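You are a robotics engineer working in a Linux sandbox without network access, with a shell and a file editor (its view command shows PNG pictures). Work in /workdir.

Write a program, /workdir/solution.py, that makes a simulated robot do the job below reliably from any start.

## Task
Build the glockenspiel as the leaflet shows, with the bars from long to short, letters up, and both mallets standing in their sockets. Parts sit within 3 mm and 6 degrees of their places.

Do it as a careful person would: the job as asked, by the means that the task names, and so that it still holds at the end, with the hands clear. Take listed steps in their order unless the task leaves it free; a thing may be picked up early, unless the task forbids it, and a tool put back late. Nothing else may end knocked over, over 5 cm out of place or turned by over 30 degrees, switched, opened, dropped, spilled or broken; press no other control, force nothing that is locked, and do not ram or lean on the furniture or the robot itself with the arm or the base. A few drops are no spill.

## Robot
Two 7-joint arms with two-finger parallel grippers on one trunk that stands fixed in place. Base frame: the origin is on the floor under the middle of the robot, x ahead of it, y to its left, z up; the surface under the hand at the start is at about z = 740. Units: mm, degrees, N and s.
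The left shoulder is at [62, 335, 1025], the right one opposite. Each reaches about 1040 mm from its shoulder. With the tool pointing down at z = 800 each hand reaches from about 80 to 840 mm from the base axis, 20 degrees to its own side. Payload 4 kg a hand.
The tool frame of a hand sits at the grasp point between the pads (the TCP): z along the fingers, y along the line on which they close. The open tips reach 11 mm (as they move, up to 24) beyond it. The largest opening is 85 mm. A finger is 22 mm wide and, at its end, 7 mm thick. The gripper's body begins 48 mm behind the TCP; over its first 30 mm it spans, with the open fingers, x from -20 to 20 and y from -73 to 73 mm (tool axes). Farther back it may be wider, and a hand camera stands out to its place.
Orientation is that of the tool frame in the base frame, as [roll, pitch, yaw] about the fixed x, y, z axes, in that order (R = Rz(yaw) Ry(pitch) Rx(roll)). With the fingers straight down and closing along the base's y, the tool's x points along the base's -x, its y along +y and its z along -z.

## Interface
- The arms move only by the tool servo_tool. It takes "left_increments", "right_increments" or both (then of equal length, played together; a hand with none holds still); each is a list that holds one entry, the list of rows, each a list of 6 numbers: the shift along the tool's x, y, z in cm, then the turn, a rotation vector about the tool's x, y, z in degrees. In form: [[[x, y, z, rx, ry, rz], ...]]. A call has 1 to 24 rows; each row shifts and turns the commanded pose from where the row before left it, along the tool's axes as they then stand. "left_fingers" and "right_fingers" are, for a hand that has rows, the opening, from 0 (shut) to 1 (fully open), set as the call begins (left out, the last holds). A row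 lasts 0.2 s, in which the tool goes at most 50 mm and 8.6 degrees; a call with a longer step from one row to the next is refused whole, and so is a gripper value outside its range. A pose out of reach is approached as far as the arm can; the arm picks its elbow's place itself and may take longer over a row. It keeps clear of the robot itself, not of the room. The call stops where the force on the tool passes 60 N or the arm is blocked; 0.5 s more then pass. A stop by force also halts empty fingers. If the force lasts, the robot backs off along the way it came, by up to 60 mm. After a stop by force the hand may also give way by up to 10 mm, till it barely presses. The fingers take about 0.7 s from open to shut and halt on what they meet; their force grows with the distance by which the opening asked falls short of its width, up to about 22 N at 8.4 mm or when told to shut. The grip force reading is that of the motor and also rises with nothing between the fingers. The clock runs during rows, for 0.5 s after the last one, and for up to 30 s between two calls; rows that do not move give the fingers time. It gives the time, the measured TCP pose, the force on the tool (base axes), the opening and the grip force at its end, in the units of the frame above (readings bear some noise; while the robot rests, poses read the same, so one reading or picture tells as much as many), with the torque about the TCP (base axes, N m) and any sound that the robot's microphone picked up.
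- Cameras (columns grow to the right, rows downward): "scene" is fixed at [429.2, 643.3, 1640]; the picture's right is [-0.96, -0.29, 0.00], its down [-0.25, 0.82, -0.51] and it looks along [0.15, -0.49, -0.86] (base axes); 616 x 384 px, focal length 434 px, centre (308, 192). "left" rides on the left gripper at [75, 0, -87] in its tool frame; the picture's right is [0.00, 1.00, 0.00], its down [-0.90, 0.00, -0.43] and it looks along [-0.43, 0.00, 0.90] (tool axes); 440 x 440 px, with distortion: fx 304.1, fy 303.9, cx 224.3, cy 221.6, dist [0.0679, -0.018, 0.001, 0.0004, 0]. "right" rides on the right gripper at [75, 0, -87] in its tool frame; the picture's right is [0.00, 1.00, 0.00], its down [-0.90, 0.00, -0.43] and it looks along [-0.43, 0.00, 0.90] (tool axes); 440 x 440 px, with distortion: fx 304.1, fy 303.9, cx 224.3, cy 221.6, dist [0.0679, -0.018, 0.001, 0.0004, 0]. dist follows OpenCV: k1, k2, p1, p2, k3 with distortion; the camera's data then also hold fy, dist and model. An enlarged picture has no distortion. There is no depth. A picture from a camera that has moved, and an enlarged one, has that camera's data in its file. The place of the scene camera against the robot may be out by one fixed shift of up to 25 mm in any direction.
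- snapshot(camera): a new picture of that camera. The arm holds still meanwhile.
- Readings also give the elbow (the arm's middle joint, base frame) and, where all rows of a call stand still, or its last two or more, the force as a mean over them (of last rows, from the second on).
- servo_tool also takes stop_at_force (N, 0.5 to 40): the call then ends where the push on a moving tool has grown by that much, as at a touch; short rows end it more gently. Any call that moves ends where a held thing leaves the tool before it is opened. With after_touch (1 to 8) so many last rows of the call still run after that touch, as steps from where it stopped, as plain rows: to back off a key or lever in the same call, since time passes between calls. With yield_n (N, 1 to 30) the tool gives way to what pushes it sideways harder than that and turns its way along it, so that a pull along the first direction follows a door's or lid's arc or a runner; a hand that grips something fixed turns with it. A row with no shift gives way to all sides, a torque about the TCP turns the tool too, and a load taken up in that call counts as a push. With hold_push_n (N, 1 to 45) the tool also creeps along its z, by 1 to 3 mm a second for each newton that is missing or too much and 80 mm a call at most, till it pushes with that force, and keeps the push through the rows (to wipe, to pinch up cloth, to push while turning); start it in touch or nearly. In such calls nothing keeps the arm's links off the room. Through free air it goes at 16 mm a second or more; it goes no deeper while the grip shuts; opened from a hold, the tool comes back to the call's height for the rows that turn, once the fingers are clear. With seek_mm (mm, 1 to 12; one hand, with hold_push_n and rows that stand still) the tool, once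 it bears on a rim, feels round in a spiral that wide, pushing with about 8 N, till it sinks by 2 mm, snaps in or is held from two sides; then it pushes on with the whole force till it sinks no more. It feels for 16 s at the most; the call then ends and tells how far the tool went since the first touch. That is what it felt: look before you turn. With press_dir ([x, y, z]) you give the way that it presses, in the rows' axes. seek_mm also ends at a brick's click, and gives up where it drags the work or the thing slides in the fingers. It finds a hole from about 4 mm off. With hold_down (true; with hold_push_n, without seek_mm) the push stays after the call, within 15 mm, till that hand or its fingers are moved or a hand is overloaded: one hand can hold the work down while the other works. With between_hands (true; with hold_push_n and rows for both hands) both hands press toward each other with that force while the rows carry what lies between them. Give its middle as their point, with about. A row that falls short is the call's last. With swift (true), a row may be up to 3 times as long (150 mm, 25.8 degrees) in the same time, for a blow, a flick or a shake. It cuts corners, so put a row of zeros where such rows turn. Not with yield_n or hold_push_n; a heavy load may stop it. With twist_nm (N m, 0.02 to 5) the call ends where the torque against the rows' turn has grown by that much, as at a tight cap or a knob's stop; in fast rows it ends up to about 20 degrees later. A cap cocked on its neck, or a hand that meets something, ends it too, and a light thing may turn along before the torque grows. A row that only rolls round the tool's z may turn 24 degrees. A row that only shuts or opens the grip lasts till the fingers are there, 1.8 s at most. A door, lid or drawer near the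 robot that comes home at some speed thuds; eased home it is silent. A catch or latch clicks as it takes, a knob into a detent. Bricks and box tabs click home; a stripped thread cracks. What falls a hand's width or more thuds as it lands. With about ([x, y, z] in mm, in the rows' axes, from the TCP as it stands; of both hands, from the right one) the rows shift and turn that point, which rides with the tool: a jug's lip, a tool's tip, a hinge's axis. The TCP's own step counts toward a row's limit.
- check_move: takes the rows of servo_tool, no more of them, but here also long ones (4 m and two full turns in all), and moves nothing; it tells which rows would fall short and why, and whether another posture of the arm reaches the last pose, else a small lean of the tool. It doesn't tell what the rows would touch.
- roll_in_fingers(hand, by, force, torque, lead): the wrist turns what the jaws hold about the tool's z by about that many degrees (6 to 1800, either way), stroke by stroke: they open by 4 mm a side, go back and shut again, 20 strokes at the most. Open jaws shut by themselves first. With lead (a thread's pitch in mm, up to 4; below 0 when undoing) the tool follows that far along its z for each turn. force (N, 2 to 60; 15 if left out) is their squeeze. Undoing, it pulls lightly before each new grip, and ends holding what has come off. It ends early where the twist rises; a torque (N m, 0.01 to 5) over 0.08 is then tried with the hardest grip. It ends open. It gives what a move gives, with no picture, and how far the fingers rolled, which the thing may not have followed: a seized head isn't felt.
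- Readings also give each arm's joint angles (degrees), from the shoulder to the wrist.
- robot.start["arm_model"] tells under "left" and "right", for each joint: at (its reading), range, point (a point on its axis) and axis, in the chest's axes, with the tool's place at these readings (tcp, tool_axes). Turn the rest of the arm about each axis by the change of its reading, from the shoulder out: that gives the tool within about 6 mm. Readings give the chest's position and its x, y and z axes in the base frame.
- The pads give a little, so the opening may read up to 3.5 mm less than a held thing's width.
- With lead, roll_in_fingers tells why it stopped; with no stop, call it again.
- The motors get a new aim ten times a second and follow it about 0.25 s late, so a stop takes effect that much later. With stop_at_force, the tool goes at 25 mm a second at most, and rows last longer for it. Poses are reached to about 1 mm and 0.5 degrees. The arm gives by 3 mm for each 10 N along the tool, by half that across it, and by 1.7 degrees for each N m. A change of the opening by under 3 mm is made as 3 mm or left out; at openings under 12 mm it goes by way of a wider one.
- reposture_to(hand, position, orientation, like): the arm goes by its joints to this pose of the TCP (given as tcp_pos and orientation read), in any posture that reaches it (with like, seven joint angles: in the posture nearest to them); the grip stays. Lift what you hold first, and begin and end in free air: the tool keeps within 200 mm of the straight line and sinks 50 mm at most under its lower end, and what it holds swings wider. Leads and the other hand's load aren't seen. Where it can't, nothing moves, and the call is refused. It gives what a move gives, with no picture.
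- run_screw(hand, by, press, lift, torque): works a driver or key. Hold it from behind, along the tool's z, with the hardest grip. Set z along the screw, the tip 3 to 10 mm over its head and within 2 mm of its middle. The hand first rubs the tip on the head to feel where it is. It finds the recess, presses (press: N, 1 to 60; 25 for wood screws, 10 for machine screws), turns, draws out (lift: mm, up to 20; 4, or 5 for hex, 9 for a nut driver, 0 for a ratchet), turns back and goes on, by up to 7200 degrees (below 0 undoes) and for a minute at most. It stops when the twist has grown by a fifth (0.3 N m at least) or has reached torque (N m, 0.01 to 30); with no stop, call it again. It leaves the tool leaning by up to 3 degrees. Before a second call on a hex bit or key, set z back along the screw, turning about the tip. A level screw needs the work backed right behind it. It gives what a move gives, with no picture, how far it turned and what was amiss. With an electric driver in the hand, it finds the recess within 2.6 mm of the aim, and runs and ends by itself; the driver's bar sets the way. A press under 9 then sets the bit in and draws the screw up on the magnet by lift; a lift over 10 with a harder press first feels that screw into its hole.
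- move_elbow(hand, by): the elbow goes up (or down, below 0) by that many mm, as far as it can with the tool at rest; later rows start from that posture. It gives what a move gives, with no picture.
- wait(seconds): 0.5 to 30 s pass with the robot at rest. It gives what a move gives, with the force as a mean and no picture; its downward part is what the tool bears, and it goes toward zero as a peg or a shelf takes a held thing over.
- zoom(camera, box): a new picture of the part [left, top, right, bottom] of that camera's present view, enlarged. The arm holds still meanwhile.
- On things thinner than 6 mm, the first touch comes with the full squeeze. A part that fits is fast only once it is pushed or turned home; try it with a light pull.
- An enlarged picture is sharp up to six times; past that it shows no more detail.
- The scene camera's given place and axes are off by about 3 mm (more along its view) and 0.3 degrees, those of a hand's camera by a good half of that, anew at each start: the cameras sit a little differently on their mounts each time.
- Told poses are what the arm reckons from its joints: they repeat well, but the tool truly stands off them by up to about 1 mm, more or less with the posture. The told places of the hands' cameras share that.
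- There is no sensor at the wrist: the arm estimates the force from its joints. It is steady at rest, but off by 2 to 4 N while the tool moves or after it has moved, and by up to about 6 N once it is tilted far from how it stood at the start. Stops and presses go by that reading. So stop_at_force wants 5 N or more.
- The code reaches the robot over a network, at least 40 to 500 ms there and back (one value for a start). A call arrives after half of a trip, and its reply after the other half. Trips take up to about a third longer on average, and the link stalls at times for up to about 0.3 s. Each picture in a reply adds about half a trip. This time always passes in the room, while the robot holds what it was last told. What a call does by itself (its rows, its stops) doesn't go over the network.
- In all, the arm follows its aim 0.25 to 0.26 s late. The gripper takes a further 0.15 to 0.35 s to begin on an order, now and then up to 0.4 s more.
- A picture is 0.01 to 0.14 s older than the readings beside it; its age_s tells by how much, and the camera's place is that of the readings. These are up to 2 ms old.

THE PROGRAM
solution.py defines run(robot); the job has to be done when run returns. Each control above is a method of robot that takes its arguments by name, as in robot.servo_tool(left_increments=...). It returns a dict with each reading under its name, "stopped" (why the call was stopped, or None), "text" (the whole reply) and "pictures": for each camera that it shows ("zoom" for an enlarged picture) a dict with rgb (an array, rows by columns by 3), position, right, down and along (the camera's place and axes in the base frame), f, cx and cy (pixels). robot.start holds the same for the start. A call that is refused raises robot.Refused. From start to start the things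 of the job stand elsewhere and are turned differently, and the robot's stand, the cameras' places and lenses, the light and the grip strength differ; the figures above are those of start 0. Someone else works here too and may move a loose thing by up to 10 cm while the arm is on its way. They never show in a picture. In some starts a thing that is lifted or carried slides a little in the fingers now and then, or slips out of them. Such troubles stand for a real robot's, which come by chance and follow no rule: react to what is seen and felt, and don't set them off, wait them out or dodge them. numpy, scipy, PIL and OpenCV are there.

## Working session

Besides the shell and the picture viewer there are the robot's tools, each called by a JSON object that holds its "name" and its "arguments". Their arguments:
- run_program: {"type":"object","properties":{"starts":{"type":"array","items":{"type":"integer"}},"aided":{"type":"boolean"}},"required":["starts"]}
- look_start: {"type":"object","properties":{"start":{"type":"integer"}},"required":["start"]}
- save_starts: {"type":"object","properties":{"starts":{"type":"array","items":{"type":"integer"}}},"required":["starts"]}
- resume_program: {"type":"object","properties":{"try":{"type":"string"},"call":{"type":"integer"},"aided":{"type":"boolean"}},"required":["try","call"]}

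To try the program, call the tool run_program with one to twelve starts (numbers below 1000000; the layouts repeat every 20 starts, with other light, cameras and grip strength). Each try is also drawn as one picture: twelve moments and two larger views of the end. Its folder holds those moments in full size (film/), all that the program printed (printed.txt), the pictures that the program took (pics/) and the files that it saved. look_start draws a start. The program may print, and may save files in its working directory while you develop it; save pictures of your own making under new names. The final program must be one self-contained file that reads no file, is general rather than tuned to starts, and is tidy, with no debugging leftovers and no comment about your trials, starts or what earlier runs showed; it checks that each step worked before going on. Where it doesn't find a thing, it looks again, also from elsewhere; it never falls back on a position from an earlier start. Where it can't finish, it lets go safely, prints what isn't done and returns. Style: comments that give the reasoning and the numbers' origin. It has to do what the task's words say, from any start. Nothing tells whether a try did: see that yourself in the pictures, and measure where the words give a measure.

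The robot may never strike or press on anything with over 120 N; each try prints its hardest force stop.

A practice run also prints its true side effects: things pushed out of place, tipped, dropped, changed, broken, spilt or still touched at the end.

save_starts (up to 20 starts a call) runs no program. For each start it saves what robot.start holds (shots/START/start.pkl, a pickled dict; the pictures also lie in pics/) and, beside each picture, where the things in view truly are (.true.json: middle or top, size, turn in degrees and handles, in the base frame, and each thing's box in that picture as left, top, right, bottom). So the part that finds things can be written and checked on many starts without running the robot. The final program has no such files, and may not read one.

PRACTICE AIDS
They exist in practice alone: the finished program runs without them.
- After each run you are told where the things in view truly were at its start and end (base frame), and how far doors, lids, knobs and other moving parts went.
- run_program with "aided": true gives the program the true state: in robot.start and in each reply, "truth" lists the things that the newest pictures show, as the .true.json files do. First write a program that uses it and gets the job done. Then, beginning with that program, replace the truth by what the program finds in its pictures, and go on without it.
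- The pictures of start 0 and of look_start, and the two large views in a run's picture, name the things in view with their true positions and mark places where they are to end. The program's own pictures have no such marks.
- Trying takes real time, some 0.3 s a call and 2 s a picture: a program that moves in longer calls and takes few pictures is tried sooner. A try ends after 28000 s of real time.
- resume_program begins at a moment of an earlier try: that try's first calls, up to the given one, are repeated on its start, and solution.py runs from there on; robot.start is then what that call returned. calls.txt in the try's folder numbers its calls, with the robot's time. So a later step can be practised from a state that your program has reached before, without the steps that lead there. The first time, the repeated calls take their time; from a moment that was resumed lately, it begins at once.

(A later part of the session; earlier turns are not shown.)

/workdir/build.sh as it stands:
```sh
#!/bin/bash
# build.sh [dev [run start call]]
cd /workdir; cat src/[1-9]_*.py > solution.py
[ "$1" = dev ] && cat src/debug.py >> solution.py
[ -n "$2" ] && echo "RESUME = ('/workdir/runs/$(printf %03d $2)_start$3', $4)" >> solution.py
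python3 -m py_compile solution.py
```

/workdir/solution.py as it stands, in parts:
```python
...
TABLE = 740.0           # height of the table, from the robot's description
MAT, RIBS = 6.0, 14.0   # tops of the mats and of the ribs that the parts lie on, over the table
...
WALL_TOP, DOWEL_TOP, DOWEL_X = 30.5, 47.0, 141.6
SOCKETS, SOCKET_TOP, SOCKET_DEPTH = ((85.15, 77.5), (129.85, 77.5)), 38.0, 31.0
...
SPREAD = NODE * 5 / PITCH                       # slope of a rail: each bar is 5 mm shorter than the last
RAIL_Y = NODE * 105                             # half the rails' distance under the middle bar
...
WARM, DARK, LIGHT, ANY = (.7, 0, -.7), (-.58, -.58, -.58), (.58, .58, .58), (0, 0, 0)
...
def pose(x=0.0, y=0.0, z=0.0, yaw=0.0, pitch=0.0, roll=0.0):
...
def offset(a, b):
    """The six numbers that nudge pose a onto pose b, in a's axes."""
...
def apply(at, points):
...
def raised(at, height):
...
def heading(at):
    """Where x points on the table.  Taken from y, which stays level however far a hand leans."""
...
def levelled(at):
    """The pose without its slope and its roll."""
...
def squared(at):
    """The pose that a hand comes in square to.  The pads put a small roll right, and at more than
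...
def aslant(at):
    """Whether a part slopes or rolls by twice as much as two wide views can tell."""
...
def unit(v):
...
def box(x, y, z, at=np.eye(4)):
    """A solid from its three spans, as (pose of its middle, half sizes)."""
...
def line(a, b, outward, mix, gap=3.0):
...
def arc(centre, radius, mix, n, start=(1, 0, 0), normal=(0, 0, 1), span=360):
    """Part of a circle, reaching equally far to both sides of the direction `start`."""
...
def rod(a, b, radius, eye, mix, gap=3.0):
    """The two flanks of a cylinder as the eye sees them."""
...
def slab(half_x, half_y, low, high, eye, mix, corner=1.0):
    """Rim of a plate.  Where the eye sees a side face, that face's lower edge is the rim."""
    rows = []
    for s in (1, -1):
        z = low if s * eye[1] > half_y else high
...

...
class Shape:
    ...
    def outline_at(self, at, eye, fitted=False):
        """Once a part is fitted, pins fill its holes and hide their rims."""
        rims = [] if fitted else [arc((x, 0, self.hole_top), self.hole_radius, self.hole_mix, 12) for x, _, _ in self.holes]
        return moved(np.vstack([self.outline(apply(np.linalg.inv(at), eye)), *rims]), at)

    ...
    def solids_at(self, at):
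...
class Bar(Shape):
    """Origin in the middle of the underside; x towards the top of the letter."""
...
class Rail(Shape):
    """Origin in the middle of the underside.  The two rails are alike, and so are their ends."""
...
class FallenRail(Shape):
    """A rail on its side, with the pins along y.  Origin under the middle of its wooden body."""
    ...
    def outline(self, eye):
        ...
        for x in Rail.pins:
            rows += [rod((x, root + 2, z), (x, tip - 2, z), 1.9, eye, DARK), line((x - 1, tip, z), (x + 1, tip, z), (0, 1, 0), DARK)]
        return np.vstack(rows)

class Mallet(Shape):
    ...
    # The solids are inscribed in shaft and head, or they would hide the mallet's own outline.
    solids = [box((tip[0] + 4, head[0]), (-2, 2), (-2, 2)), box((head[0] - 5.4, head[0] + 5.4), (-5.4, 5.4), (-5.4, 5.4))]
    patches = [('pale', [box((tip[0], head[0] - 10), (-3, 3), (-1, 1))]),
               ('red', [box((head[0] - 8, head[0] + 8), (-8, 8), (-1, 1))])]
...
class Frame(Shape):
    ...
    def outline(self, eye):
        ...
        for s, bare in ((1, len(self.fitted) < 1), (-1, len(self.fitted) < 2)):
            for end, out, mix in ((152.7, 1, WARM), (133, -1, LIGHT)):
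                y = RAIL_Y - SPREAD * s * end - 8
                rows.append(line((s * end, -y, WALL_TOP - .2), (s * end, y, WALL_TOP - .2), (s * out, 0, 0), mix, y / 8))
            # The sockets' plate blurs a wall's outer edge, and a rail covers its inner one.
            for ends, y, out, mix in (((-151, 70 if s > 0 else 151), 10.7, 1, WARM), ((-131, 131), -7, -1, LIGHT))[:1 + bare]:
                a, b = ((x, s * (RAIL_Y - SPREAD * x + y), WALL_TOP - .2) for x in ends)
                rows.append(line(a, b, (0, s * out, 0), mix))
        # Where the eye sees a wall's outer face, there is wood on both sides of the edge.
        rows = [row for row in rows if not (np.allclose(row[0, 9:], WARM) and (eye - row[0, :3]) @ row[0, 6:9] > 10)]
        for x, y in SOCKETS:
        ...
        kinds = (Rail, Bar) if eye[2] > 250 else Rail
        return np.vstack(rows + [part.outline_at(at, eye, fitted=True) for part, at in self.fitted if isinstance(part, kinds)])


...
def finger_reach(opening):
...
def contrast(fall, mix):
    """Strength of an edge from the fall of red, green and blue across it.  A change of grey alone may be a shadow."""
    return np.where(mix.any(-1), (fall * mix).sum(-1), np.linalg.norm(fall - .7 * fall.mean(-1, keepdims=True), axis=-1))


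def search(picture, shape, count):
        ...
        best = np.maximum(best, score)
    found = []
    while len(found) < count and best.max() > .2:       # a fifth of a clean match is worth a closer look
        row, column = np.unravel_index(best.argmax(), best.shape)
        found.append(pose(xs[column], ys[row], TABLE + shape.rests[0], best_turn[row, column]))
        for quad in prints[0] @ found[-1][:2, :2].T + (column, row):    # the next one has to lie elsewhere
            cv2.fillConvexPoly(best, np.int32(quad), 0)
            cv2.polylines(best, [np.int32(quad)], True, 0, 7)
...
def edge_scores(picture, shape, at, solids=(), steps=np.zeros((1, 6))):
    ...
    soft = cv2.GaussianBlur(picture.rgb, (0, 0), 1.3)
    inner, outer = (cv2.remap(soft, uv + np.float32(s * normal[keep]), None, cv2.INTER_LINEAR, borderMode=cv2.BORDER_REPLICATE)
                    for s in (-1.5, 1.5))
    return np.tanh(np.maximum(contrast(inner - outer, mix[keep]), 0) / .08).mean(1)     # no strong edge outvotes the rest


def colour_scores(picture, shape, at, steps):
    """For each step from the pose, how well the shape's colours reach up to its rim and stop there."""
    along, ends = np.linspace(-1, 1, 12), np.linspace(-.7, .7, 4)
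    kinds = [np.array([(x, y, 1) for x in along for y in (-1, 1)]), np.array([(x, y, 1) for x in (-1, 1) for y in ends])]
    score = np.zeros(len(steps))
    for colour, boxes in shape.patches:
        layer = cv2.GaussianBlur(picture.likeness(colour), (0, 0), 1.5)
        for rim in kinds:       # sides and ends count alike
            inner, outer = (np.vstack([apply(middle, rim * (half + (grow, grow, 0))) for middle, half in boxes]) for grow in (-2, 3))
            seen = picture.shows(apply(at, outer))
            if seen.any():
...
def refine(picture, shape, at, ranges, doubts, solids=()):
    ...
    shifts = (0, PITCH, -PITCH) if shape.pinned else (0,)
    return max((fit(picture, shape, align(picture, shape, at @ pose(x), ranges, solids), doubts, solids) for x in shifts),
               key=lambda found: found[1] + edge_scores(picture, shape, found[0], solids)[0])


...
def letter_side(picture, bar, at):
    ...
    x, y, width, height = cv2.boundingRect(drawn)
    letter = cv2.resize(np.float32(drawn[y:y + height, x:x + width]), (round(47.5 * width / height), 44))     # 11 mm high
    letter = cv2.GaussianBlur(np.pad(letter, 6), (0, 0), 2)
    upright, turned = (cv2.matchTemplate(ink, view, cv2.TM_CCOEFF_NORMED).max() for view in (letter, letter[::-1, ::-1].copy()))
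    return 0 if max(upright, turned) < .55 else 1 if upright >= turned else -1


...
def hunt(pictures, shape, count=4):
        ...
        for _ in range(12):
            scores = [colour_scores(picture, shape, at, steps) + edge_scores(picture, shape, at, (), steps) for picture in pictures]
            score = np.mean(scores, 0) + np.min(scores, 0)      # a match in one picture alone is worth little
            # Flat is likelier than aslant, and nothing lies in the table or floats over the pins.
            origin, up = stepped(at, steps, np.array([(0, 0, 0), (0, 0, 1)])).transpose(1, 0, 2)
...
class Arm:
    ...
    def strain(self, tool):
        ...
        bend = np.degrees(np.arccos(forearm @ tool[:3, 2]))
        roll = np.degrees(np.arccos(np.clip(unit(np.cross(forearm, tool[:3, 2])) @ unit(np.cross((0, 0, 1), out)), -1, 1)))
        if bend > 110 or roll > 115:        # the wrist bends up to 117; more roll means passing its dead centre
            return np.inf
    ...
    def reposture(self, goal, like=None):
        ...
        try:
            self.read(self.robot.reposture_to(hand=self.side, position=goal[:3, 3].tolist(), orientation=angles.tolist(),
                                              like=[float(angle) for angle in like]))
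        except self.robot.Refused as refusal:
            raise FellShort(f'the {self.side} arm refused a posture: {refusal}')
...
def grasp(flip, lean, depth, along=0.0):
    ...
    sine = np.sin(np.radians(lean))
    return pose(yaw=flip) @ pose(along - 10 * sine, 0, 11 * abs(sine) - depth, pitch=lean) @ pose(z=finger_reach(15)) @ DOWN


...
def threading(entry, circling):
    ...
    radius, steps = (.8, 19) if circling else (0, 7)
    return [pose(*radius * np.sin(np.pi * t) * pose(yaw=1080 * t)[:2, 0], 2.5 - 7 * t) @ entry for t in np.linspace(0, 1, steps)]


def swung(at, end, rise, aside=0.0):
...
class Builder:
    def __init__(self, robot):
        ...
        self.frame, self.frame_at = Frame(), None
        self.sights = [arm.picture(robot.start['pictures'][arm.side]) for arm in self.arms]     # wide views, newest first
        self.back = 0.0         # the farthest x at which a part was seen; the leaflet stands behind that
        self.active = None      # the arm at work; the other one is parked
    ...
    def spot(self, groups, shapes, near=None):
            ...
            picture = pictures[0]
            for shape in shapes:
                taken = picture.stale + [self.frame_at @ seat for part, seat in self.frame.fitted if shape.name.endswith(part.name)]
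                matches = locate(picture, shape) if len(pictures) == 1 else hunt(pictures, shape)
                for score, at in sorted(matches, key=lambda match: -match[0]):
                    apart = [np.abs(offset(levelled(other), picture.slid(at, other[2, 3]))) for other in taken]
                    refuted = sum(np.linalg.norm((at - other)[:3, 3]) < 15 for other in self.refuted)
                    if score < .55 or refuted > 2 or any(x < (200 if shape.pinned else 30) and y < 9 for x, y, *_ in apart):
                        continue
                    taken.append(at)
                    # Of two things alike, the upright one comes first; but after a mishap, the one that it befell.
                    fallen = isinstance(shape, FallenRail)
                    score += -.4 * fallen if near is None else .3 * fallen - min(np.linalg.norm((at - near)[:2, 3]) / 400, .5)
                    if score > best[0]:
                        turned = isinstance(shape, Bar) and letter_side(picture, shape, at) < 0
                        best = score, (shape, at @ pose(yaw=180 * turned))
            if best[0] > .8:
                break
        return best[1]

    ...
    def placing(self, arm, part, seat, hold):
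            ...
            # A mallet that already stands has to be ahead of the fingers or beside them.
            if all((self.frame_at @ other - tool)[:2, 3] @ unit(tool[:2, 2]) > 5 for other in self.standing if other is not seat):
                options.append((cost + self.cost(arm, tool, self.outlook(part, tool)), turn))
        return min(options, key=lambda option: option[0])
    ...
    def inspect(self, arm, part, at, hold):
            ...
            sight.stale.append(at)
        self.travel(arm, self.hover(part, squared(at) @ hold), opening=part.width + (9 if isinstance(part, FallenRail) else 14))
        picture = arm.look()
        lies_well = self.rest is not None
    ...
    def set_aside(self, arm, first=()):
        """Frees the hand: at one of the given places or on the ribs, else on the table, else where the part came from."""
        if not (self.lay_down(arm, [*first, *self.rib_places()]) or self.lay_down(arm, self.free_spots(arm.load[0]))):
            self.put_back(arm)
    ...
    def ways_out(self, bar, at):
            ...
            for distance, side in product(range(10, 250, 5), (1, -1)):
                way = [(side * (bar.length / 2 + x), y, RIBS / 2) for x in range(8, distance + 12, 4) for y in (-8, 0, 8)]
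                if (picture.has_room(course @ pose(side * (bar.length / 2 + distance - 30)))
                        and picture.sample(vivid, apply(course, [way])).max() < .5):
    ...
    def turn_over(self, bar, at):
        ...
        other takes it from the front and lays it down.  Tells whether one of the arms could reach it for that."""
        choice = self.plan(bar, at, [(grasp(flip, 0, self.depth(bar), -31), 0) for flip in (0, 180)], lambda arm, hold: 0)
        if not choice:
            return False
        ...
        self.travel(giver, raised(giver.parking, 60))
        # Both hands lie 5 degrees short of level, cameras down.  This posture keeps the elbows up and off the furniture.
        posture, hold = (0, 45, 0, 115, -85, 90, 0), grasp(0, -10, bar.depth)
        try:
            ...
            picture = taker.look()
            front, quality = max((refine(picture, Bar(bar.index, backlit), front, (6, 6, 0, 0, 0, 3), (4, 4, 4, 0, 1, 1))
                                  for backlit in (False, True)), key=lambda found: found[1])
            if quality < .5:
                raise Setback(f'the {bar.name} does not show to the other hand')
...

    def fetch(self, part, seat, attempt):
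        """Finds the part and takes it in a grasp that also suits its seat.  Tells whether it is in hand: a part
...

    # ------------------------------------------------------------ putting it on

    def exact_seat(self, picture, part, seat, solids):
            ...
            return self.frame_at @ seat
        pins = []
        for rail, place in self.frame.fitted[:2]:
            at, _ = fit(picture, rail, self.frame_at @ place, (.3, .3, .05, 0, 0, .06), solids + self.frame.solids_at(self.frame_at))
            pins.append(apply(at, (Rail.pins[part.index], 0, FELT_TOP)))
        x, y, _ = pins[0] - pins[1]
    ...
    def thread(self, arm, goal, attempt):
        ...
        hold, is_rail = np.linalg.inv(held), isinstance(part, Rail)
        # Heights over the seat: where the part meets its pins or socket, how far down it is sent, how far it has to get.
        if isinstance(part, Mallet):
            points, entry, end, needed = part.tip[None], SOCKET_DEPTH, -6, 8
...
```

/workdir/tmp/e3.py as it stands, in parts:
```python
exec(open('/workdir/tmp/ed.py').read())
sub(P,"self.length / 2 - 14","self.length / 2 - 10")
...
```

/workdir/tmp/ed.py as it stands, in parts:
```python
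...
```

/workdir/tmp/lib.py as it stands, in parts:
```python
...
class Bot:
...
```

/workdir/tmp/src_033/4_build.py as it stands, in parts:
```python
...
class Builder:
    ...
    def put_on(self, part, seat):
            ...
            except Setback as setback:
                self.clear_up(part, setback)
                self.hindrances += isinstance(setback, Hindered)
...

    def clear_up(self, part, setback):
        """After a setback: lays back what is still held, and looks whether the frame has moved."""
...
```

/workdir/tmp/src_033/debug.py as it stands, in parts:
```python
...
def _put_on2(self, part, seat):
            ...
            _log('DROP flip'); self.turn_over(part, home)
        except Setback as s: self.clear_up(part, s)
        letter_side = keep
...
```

```bash
cd /workdir && cat > tmp/e30.py <<'EOF'
exec(open('/workdir/tmp/ed.py').read())
sub(P, '''        rims = [] if fitted else [arc((x, 0, self.hole_top), self.hole_radius, self.hole_mix, 12) for x, _, _ in self.holes]
''', '''        rims = [arc((x, 0, self.hole_top), self.hole_radius, self.hole_mix, 12) for x, _, _ in self.holes if not fitted]
''')
sub(P, '''            rows += [rod((x, root + 2, z), (x, tip - 2, z), 1.9, eye, DARK), line((x - 1, tip, z), (x + 1, tip, z), (0, 1, 0), DARK)]
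''', '''            rows.append(rod((x, root + 2, z), (x, tip - 2, z), 1.9, eye, DARK))
            rows.append(line((x - 1, tip, z), (x + 1, tip, z), (0, 1, 0), DARK))
''')
sub(P, '''    solids = [box((tip[0] + 4, head[0]), (-2, 2), (-2, 2)), box((head[0] - 5.4, head[0] + 5.4), (-5.4, 5.4), (-5.4, 5.4))]
''', '''    solids = [box((tip[0] + 4, head[0]), (-2, 2), (-2, 2)), box(*[(-5.4, 5.4)] * 3, pose(*head))]
''')
between(P, '''            for end, out, mix in ((152.7, 1, WARM)''', '''        # Where the eye sees a wall's outer face''', '''            for end, out, mix in ((152.7, 1, WARM), (133, -1, LIGHT)):
                y = RAIL_Y - SPREAD * s * end - 8
                rows.append(line((s * end, -y, z), (s * end, y, z), (s * out, 0, 0), mix, y / 8))
            # The sockets' plate blurs a wall's outer edge, and a rail covers its inner one.
            outer, inner = ((-151, 70 if s > 0 else 151), 10.7, 1, WARM), ((-131, 131), -7, -1, LIGHT)
            for ends, y, out, mix in (outer, inner) if bare else (outer,):
                a, b = ((x, s * (RAIL_Y - SPREAD * x + y), z) for x in ends)
                rows.append(line(a, b, (0, s * out, 0), mix))
''')
sub(P, '''        rows = []
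        for s, bare in (''', '''        rows, z = [], WALL_TOP - .2     # the walls' edges are a little rounded
        for s, bare in (''')
sub(P, '''        return np.vstack(rows + [part.outline_at(at, eye, fitted=True) for part, at in self.fitted if isinstance(part, kinds)])
''', '''        rows += [part.outline_at(at, eye, fitted=True) for part, at in self.fitted if isinstance(part, kinds)]
        return np.vstack(rows)
''')
sub(V, '''    return np.where(mix.any(-1), (fall * mix).sum(-1), np.linalg.norm(fall - .7 * fall.mean(-1, keepdims=True), axis=-1))
''', '''    change = np.linalg.norm(fall - .7 * fall.mean(-1, keepdims=True), axis=-1)
    return np.where(mix.any(-1), (fall * mix).sum(-1), change)
''')
between(V, '''    inner, outer = (cv2.remap(soft, uv + np.float32(s * normal[keep])''', '''

def colour_scores''', '''    inner, outer = (cv2.remap(soft, uv + np.float32(s * normal[keep]), None, cv2.INTER_LINEAR,
                              borderMode=cv2.BORDER_REPLICATE) for s in (-1.5, 1.5))
    strength = np.maximum(contrast(inner - outer, mix[keep]), 0)
    return np.tanh(strength / .08).mean(1)      # capped, so that no strong edge outvotes the rest
''')
sub(V, '''    along, ends = np.linspace(-1, 1, 12), np.linspace(-.7, .7, 4)
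    kinds = [np.array([(x, y, 1) for x in along for y in (-1, 1)]), np.array([(x, y, 1) for x in (-1, 1) for y in ends])]
''', '''    sides = np.array(list(product(np.linspace(-1, 1, 12), (-1, 1), [1])))
    ends = np.array(list(product((-1, 1), np.linspace(-.7, .7, 4), [1])))
''')
sub(V, '''        for rim in kinds:       # sides and ends count alike
            inner, outer = (np.vstack([apply(middle, rim * (half + (grow, grow, 0))) for middle, half in boxes]) for grow in (-2, 3))
''', '''        for rim in (sides, ends):       # they count alike
            inner, outer = (np.vstack([apply(middle, rim * (half + (grow, grow, 0))) for middle, half in boxes])
                            for grow in (-2, 3))
''')
sub(V, '''    return max((fit(picture, shape, align(picture, shape, at @ pose(x), ranges, solids), doubts, solids) for x in shifts),
               key=lambda found: found[1] + edge_scores(picture, shape, found[0], solids)[0])
''', '''    fits = [fit(picture, shape, align(picture, shape, at @ pose(x), ranges, solids), doubts, solids) for x in shifts]
    return max(fits, key=lambda found: found[1] + edge_scores(picture, shape, found[0], solids)[0])
''')
sub(V, '''    letter = cv2.resize(np.float32(drawn[y:y + height, x:x + width]), (round(47.5 * width / height), 44))     # 11 mm high
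''', '''    size = round(47.5 * width / height), 44     # the bars' letters are 11 mm high, and a little wider than this font's
    letter = cv2.resize(np.float32(drawn[y:y + height, x:x + width]), size)
''')
sub(V, '''    upright, turned = (cv2.matchTemplate(ink, view, cv2.TM_CCOEFF_NORMED).max() for view in (letter, letter[::-1, ::-1].copy()))
''', '''    upright, turned = (cv2.matchTemplate(ink, view, cv2.TM_CCOEFF_NORMED).max()
                       for view in (letter, letter[::-1, ::-1].copy()))
''')
sub(V, '''    found = []
    for rough in search(picture, shape, count):
        tries = []
        for rest in shape.rests:
            ranges = (20, 20, 0, 0, 0, 6) if isinstance(shape, Frame) else (14, 6, 0, 0, 0, 3)  # tall walls blur a footprint
''', '''    found = []
    ranges = (20, 20, 0, 0, 0, 6) if isinstance(shape, Frame) else (14, 6, 0, 0, 0, 3)  # tall walls blur a footprint
    for rough in search(picture, shape, count):
        tries = []
        for rest in shape.rests:
''')
sub(V, '''            scores = [colour_scores(picture, shape, at, steps) + edge_scores(picture, shape, at, (), steps) for picture in pictures]
''', '''            scores = [colour_scores(picture, shape, at, steps) + edge_scores(picture, shape, at, (), steps)
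                      for picture in pictures]
''')
sub(A, '''        roll = np.degrees(np.arccos(np.clip(unit(np.cross(forearm, tool[:3, 2])) @ unit(np.cross((0, 0, 1), out)), -1, 1)))
''', '''        wrist_axis, elbow_axis = unit(np.cross(forearm, tool[:3, 2])), unit(np.cross((0, 0, 1), out))
        roll = np.degrees(np.arccos(np.clip(wrist_axis @ elbow_axis, -1, 1)))
''')
sub(A, '''            self.read(self.robot.reposture_to(hand=self.side, position=goal[:3, 3].tolist(), orientation=angles.tolist(),
                                              like=[float(angle) for angle in like]))
''', '''            self.read(self.robot.reposture_to(hand=self.side, position=goal[:3, 3].tolist(),
                                              orientation=angles.tolist(), like=[float(angle) for angle in like]))
''')
sub(B, '''    return pose(yaw=flip) @ pose(along - 10 * sine, 0, 11 * abs(sine) - depth, pitch=lean) @ pose(z=finger_reach(15)) @ DOWN
''', '''    tips = pose(along - 10 * sine, 0, 11 * abs(sine) - depth, pitch=lean)
    return pose(yaw=flip) @ tips @ pose(z=finger_reach(15)) @ DOWN
''')
sub(B, '''    return [pose(*radius * np.sin(np.pi * t) * pose(yaw=1080 * t)[:2, 0], 2.5 - 7 * t) @ entry for t in np.linspace(0, 1, steps)]
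''', '''    return [pose(*radius * np.sin(np.pi * t) * pose(yaw=1080 * t)[:2, 0], 2.5 - 7 * t) @ entry
            for t in np.linspace(0, 1, steps)]
''')
sub(B, '''        self.sights = [arm.picture(robot.start['pictures'][arm.side]) for arm in self.arms]     # wide views, newest first
''', '''        self.sights = [arm.picture(robot.start['pictures'][arm.side]) for arm in self.arms]  # wide views, newest first
''')
between(B, '''            for shape in shapes:
                taken = picture.stale''', '''                    if score > best[0]:''', '''            for shape in shapes:
                taken = picture.stale + [self.frame_at @ seat for part, seat in self.frame.fitted
                                         if shape.name.endswith(part.name)]
                matches = locate(picture, shape) if len(pictures) == 1 else hunt(pictures, shape)
                for score, at in sorted(matches, key=lambda match: -match[0]):
                    apart = [np.abs(offset(levelled(other), picture.slid(at, other[2, 3]))) for other in taken]
                    known = any(x < (200 if shape.pinned else 30) and y < 9 for x, y, *_ in apart)
                    refuted = sum(np.linalg.norm((at - other)[:3, 3]) < 15 for other in self.refuted)
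                    if score < .55 or refuted > 2 or known:
                        continue
                    taken.append(at)
                    # Of two things alike, the upright one comes first; but after a mishap, the one that it befell.
                    fallen = isinstance(shape, FallenRail)
                    if near is None:
                        score -= .4 * fallen
                    else:
                        score += .3 * fallen - min(np.linalg.norm((at - near)[:2, 3]) / 400, .5)
''')
sub(B, '''            if all((self.frame_at @ other - tool)[:2, 3] @ unit(tool[:2, 2]) > 5 for other in self.standing if other is not seat):
''', '''            others = [self.frame_at @ other for other in self.standing if other is not seat]
            if all((other - tool)[:2, 3] @ unit(tool[:2, 2]) > 5 for other in others):
''')
sub(B, '''        self.travel(arm, self.hover(part, squared(at) @ hold), opening=part.width + (9 if isinstance(part, FallenRail) else 14))
''', '''        opening = part.width + (9 if isinstance(part, FallenRail) else 14)
        self.travel(arm, self.hover(part, squared(at) @ hold), opening)
''')
sub(B, '''        """Frees the hand: at one of the given places or on the ribs, else on the table, else where the part came from."""
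''', '''        """Frees the hand: at one of the given places or on the ribs, else on the table, else where it took the part."""
''')
sub(B, '''                way = [(side * (bar.length / 2 + x), y, RIBS / 2) for x in range(8, distance + 12, 4) for y in (-8, 0, 8)]
''', '''                way = list(product(side * (bar.length / 2 + np.arange(8, distance + 12, 4)), (-8, 0, 8), [RIBS / 2]))
''')
sub(B, '''        choice = self.plan(bar, at, [(grasp(flip, 0, self.depth(bar), -31), 0) for flip in (0, 180)], lambda arm, hold: 0)
''', '''        near_end = [(grasp(flip, 0, self.depth(bar), -31), 0) for flip in (0, 180)]     # leaves 9 mm between the hands
        choice = self.plan(bar, at, near_end, lambda arm, hold: 0)
''')
sub(B, '''        # Both hands lie 5 degrees short of level, cameras down.  This posture keeps the elbows up and off the furniture.
''', '''        # Both hands lie 5 degrees short of level, cameras down.  This posture keeps the elbows up, off the furniture.
''')
sub(B, '''            front, quality = max((refine(picture, Bar(bar.index, backlit), front, (6, 6, 0, 0, 0, 3), (4, 4, 4, 0, 1, 1))
                                  for backlit in (False, True)), key=lambda found: found[1])
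''', '''            fits = [refine(picture, Bar(bar.index, backlit), front, (6, 6, 0, 0, 0, 3), (4, 4, 4, 0, 1, 1))
                    for backlit in (False, True)]
            front, quality = max(fits, key=lambda found: found[1])
''')
between(B, '''    def fetch(self, part, seat, attempt):''', '''    # ------------------------------------------------------------ putting it on''', '''    # ------------------------------------------------------------ fetching it

    def take(self, part, seat, at):
        """Takes a part that lies flat, in a grasp that also suits its seat.  Tells whether it is in hand."""
        for _ in range(2):      # the close look may show the letter the other way round
            choice = self.plan(part, at, self.seating_grasps(part),
                               lambda arm, hold: self.placing(arm, part, seat, hold)[0])
            if not choice:
                break
            arm, hold = choice
            at, picture = self.inspect(arm, part, at, hold)
            side = letter_side(picture, part, at) if isinstance(part, Bar) else 1
            if side > 0:
                self.pick(arm, part, at, hold)
                self.check_hold(arm)
                return True
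            if side == 0:
                if self.turn_over(part, at):
                    return False
                break
            at = at @ pose(yaw=180)
        if not self.shift(part, at, ribs_first=False):      # no arm reaches both the part and its seat
            raise Setback(f'the {part.name} is out of reach')
        return False

    def fetch(self, part, seat, attempt):
        """Finds the part and takes it.  Tells whether it is in hand: one that lies badly is first laid down better."""
        shape, at = part, self.rest
        if at is None:      # it has not just been laid down
            shape, at = self.find([part, FallenRail()] if isinstance(part, Rail) else [part], self.last_seen)
            if attempt:     # after a mishap, something else may lie at a home
                itself = [(middle, half + 6) for middle, half in shape.solids_at(at)]
                self.homes = [home for home in self.homes if not self.sights[0].shows_clutter(part, home, itself)]
        self.note_extent(shape, at)
        self.last_seen = at
        if self.hindrances % 3 == 2 and isinstance(part, Bar):      # two grasps have failed
            self.drag(part, at)
            return False
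        flat = shape is part and not aslant(at)
        if attempt == 0 and flat and abs(at[2, 3] - TABLE - part.rests[0]) < RIBS / 2:
            self.rest = raised(levelled(at), TABLE + part.rests[0] - at[2, 3])
            self.homes.insert(0, self.rest)
        # The tries vary, so that none is stuck with what hindered the last: only every other one trusts a part
        # that seems to lie well enough, and the later ones lay it on the table rather than on the ribs.
        direct, ribs_first = flat and attempt % 2 and not self.hindrances, attempt < 6 + self.hindrances
        known = [self.rest] if self.rest is not None else self.homes if direct else []
        self.rest = next((place for place in known if flat and np.linalg.norm((at - place)[:3, 3]) < 15), None)
        if self.rest is not None:       # height and slope are known better than they are seen
            at = pose(*at[:2, 3], yaw=heading(at) - heading(self.rest)) @ pose(*-self.rest[:2, 3]) @ self.rest
        elif not (direct and isinstance(part, Bar)) and self.shift(shape, at, ribs_first):
            return False
        elif not flat:
            raise Setback(f'the {part.name} cannot be moved to a free spot')
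        return self.take(part, seat, at)

''')
sub(B, '''        pins = []
        for rail, place in self.frame.fitted[:2]:
            at, _ = fit(picture, rail, self.frame_at @ place, (.3, .3, .05, 0, 0, .06), solids + self.frame.solids_at(self.frame_at))
''', '''        pins, solids = [], solids + self.frame.solids_at(self.frame_at)
        for rail, place in self.frame.fitted[:2]:
            at, _ = fit(picture, rail, self.frame_at @ place, (.3, .3, .05, 0, 0, .06), solids)
''')
sub(B, '''        # Heights over the seat: where the part meets its pins or socket, how far down it is sent, how far it has to get.
''', '''        # Heights over the seat: where the part meets its pins or socket, where it is sent, and where it has to get.
''')
EOF
python3 tmp/e30.py && ./build.sh && for f in src/[1-4]*.py; do awk -v f=$(basename $f) 'length>120 {print f":"NR":"length": "$0}' $f; done; python3 - <<'EOF'
import ast,re
s=open('/workdir/solution.py').read()
t=ast.parse(s)
names=set()
for n in ast.walk(t):
    if isinstance(n,(ast.FunctionDef,ast.ClassDef)): names.add(n.name)
    elif isinstance(n,ast.Name) and isinstance(n.ctx,ast.Store): names.add(n.id)
    elif isinstance(n,ast.Attribute) and isinstance(n.ctx,ast.Store): names.add(n.attr)
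    elif isinstance(n,ast.arg): names.add(n.arg)
print([n for n in names if len(re.findall(r'\b'+n+r'\b',s))<2])
# unused locals per function
for f in ast.walk(t):
    if isinstance(f,ast.FunctionDef):
        st={n.id for n in ast.walk(f) if isinstance(n,ast.Name) and isinstance(n.ctx,ast.Store)}|{a.arg for a in f.args.args}
        ld={n.id for n in ast.walk(f) if isinstance(n,ast.Name) and isinstance(n.ctx,ast.Load)}
        u=st-ld-{'_','self'}
        if u: print(f.name,u)
for c in ('red','orange','yellow','green','teal','blue','purple','pale','brown','dark','vivid'): print(c,s.count("'%s'"%c),end='; ')
print(len(s.split('\n')))
EOF
```

```text
[]
outline {'eye'}
clear_up {'part'}
red 5; orange 2; yellow 2; green 2; teal 2; blue 2; purple 2; pale 2; brown 2; dark 2; vivid 4; 1690
```

```bash
cd /workdir && sed -i 's/def clear_up(self, part, setback)/def clear_up(self, setback)/; s/self.clear_up(part, setback)/self.clear_up(setback)/' src/4_build.py && sed -i 's/self.clear_up(part, s)/self.clear_up(s)/' src/debug.py && ./build.sh && grep -A1 -E '^[0-9]+ ' tmp/lay.txt | grep frame | awk '{print $3,$4,$9}' | tr -d '[,' | tr '\n' ';'; echo; grep -c . tmp/lay.txt
cat > tmp/pl2.py <<'EOF'
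# offline: plan costs for all parts, each layout with other frame turns
import pickle,json,sys
exec(open('/workdir/solution.py').read().split('# ================= dev')[0])
class R: pass
rng=np.random.default_rng(int(sys.argv[1]))
for i in map(int,sys.argv[2:]):
  r=R(); r.start=pickle.load(open(f'/workdir/shots/{i}/start.pkl','rb'))
  T=json.load(open(f'shots/{i}/pics/000_scene.true.json'))['things']
  get=lambda k:[t for t in T if k in t['name']]
  if len(get('chime bar'))<11 or len(get('pin rail'))<2 or len(get('wooden mallet'))<2 or not get('frame'): print(i,'skip'); continue
  for yaw in np.arange(0,360,60)+rng.uniform(0,60):
    b=Builder(r); f=get('frame')[0]
    b.frame_at=pose(*f['centre'][:2],740,yaw=yaw)@pose(y=-22.6);b.note_extent(b.frame,b.frame_at)
    items=[(Rail(),pose(*t['centre'][:2],754,yaw=t['yaw']),s) for t,s in zip(get('pin rail'),Rail.seats)]
    for k in range(11):
        t=[t for t in get('chime bar') if t['size'][1]==Bar(k).length][0];items.append((Bar(k),pose(*t['centre'][:2],754,yaw=t['yaw']+90),Bar(k).seat))
    for t,(x,y) in zip(get('wooden mallet'),sorted(SOCKETS,key=lambda p:-np.linalg.norm(apply(b.frame_at,(*p,0))[:2]-(400,-400)))): items.append((Mallet(),pose(*t['centre'][:2],757,yaw=t['yaw']+90)@pose(12.8),pose(x,y,SOCKET_TOP-SOCKET_DEPTH+100,pitch=-90)))
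    for p,at,s in items: b.note_extent(p,at)
    out=[]
    for n,(p,at,s) in enumerate(items):
        ch=b.plan(p,at,b.seating_grasps(p),lambda arm,hold:b.placing(arm,p,s,hold)[0])
        if ch:
            arm,hold=ch;b.active=arm;c=b.cost(arm,at@hold,b.hover(p,at@hold))+b.placing(arm,p,s,hold)[0]
            if c>8: out.append('%d:%s%.0f'%(n,arm.side[0],c))
        else:
            c=min(b.placing(arm,p,s,hold)[0] for arm in b.arms for hold,_ in b.seating_grasps(p))
            out.append('%d:%s'%(n,'SHIFT' if np.isfinite(c) else 'NEVER'))
        b.frame.fitted.append((p,s));b.standing+=[s]*isinstance(p,Mallet)
    if out: print(i,f['centre'][:2],round(yaw),' '.join(out),flush=True)
EOF
(time python3 tmp/pl2.py 1 0 1 2 3 4 5 6 7 8 9 > tmp/pl2a.txt &  python3 tmp/pl2.py 2 10 11 12 13 14 15 16 17 18 19 > tmp/pl2b.txt; wait) 2>&1 | grep real; cat tmp/pl2a.txt tmp/pl2b.txt
```

```text
611.0 57.0 -40.0;556.0 -57.0 -24.0;544.0 2.0 103.0;555.0 53.0 90.0;607.0 -65.0 4.0;504.0 58.0 55.0;494.0 103.0 14.0;504.0 -47.0 -36.0;457.0 106.0 77.0;394.0 -107.0 179.0;499.0 -63.0 96.0;437.0 47.0 120.0;501.0 -58.0 -2.0;374.0 -63.0 -121.0;633.0 -32.0 -169.0;572.0 -10.0 -180.0;523.0 -27.0 -154.0;485.0 106.0 1.0;453.0 -61.0 -180.0;575.0 -79.0 151.0;
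340
real	0m11.780s
1 [556.0, -57.0] 117 2:l9
4 [607.0, -65.0] 19 12:l10
4 [607.0, -65.0] 79 2:l9
4 [607.0, -65.0] 139 2:SHIFT 3:SHIFT
4 [607.0, -65.0] 319 10:l9 11:SHIFT
14 [633.0, -32.0] 36 12:l10
14 [633.0, -32.0] 96 2:l14
14 [633.0, -32.0] 156 2:SHIFT 3:SHIFT
14 [633.0, -32.0] 336 10:l16 11:SHIFT
19 [575.0, -79.0] 99 2:l11
19 [575.0, -79.0] 159 2:SHIFT
```

```bash
cd /workdir && ./build.sh dev && tail -2 solution.py | cut -c1-80
```

```text
    r = _sc(self, shape, at, solids); _log('  clutter', getattr(self, 'n', 0), _
Picture.shows_clutter = _sc2
```

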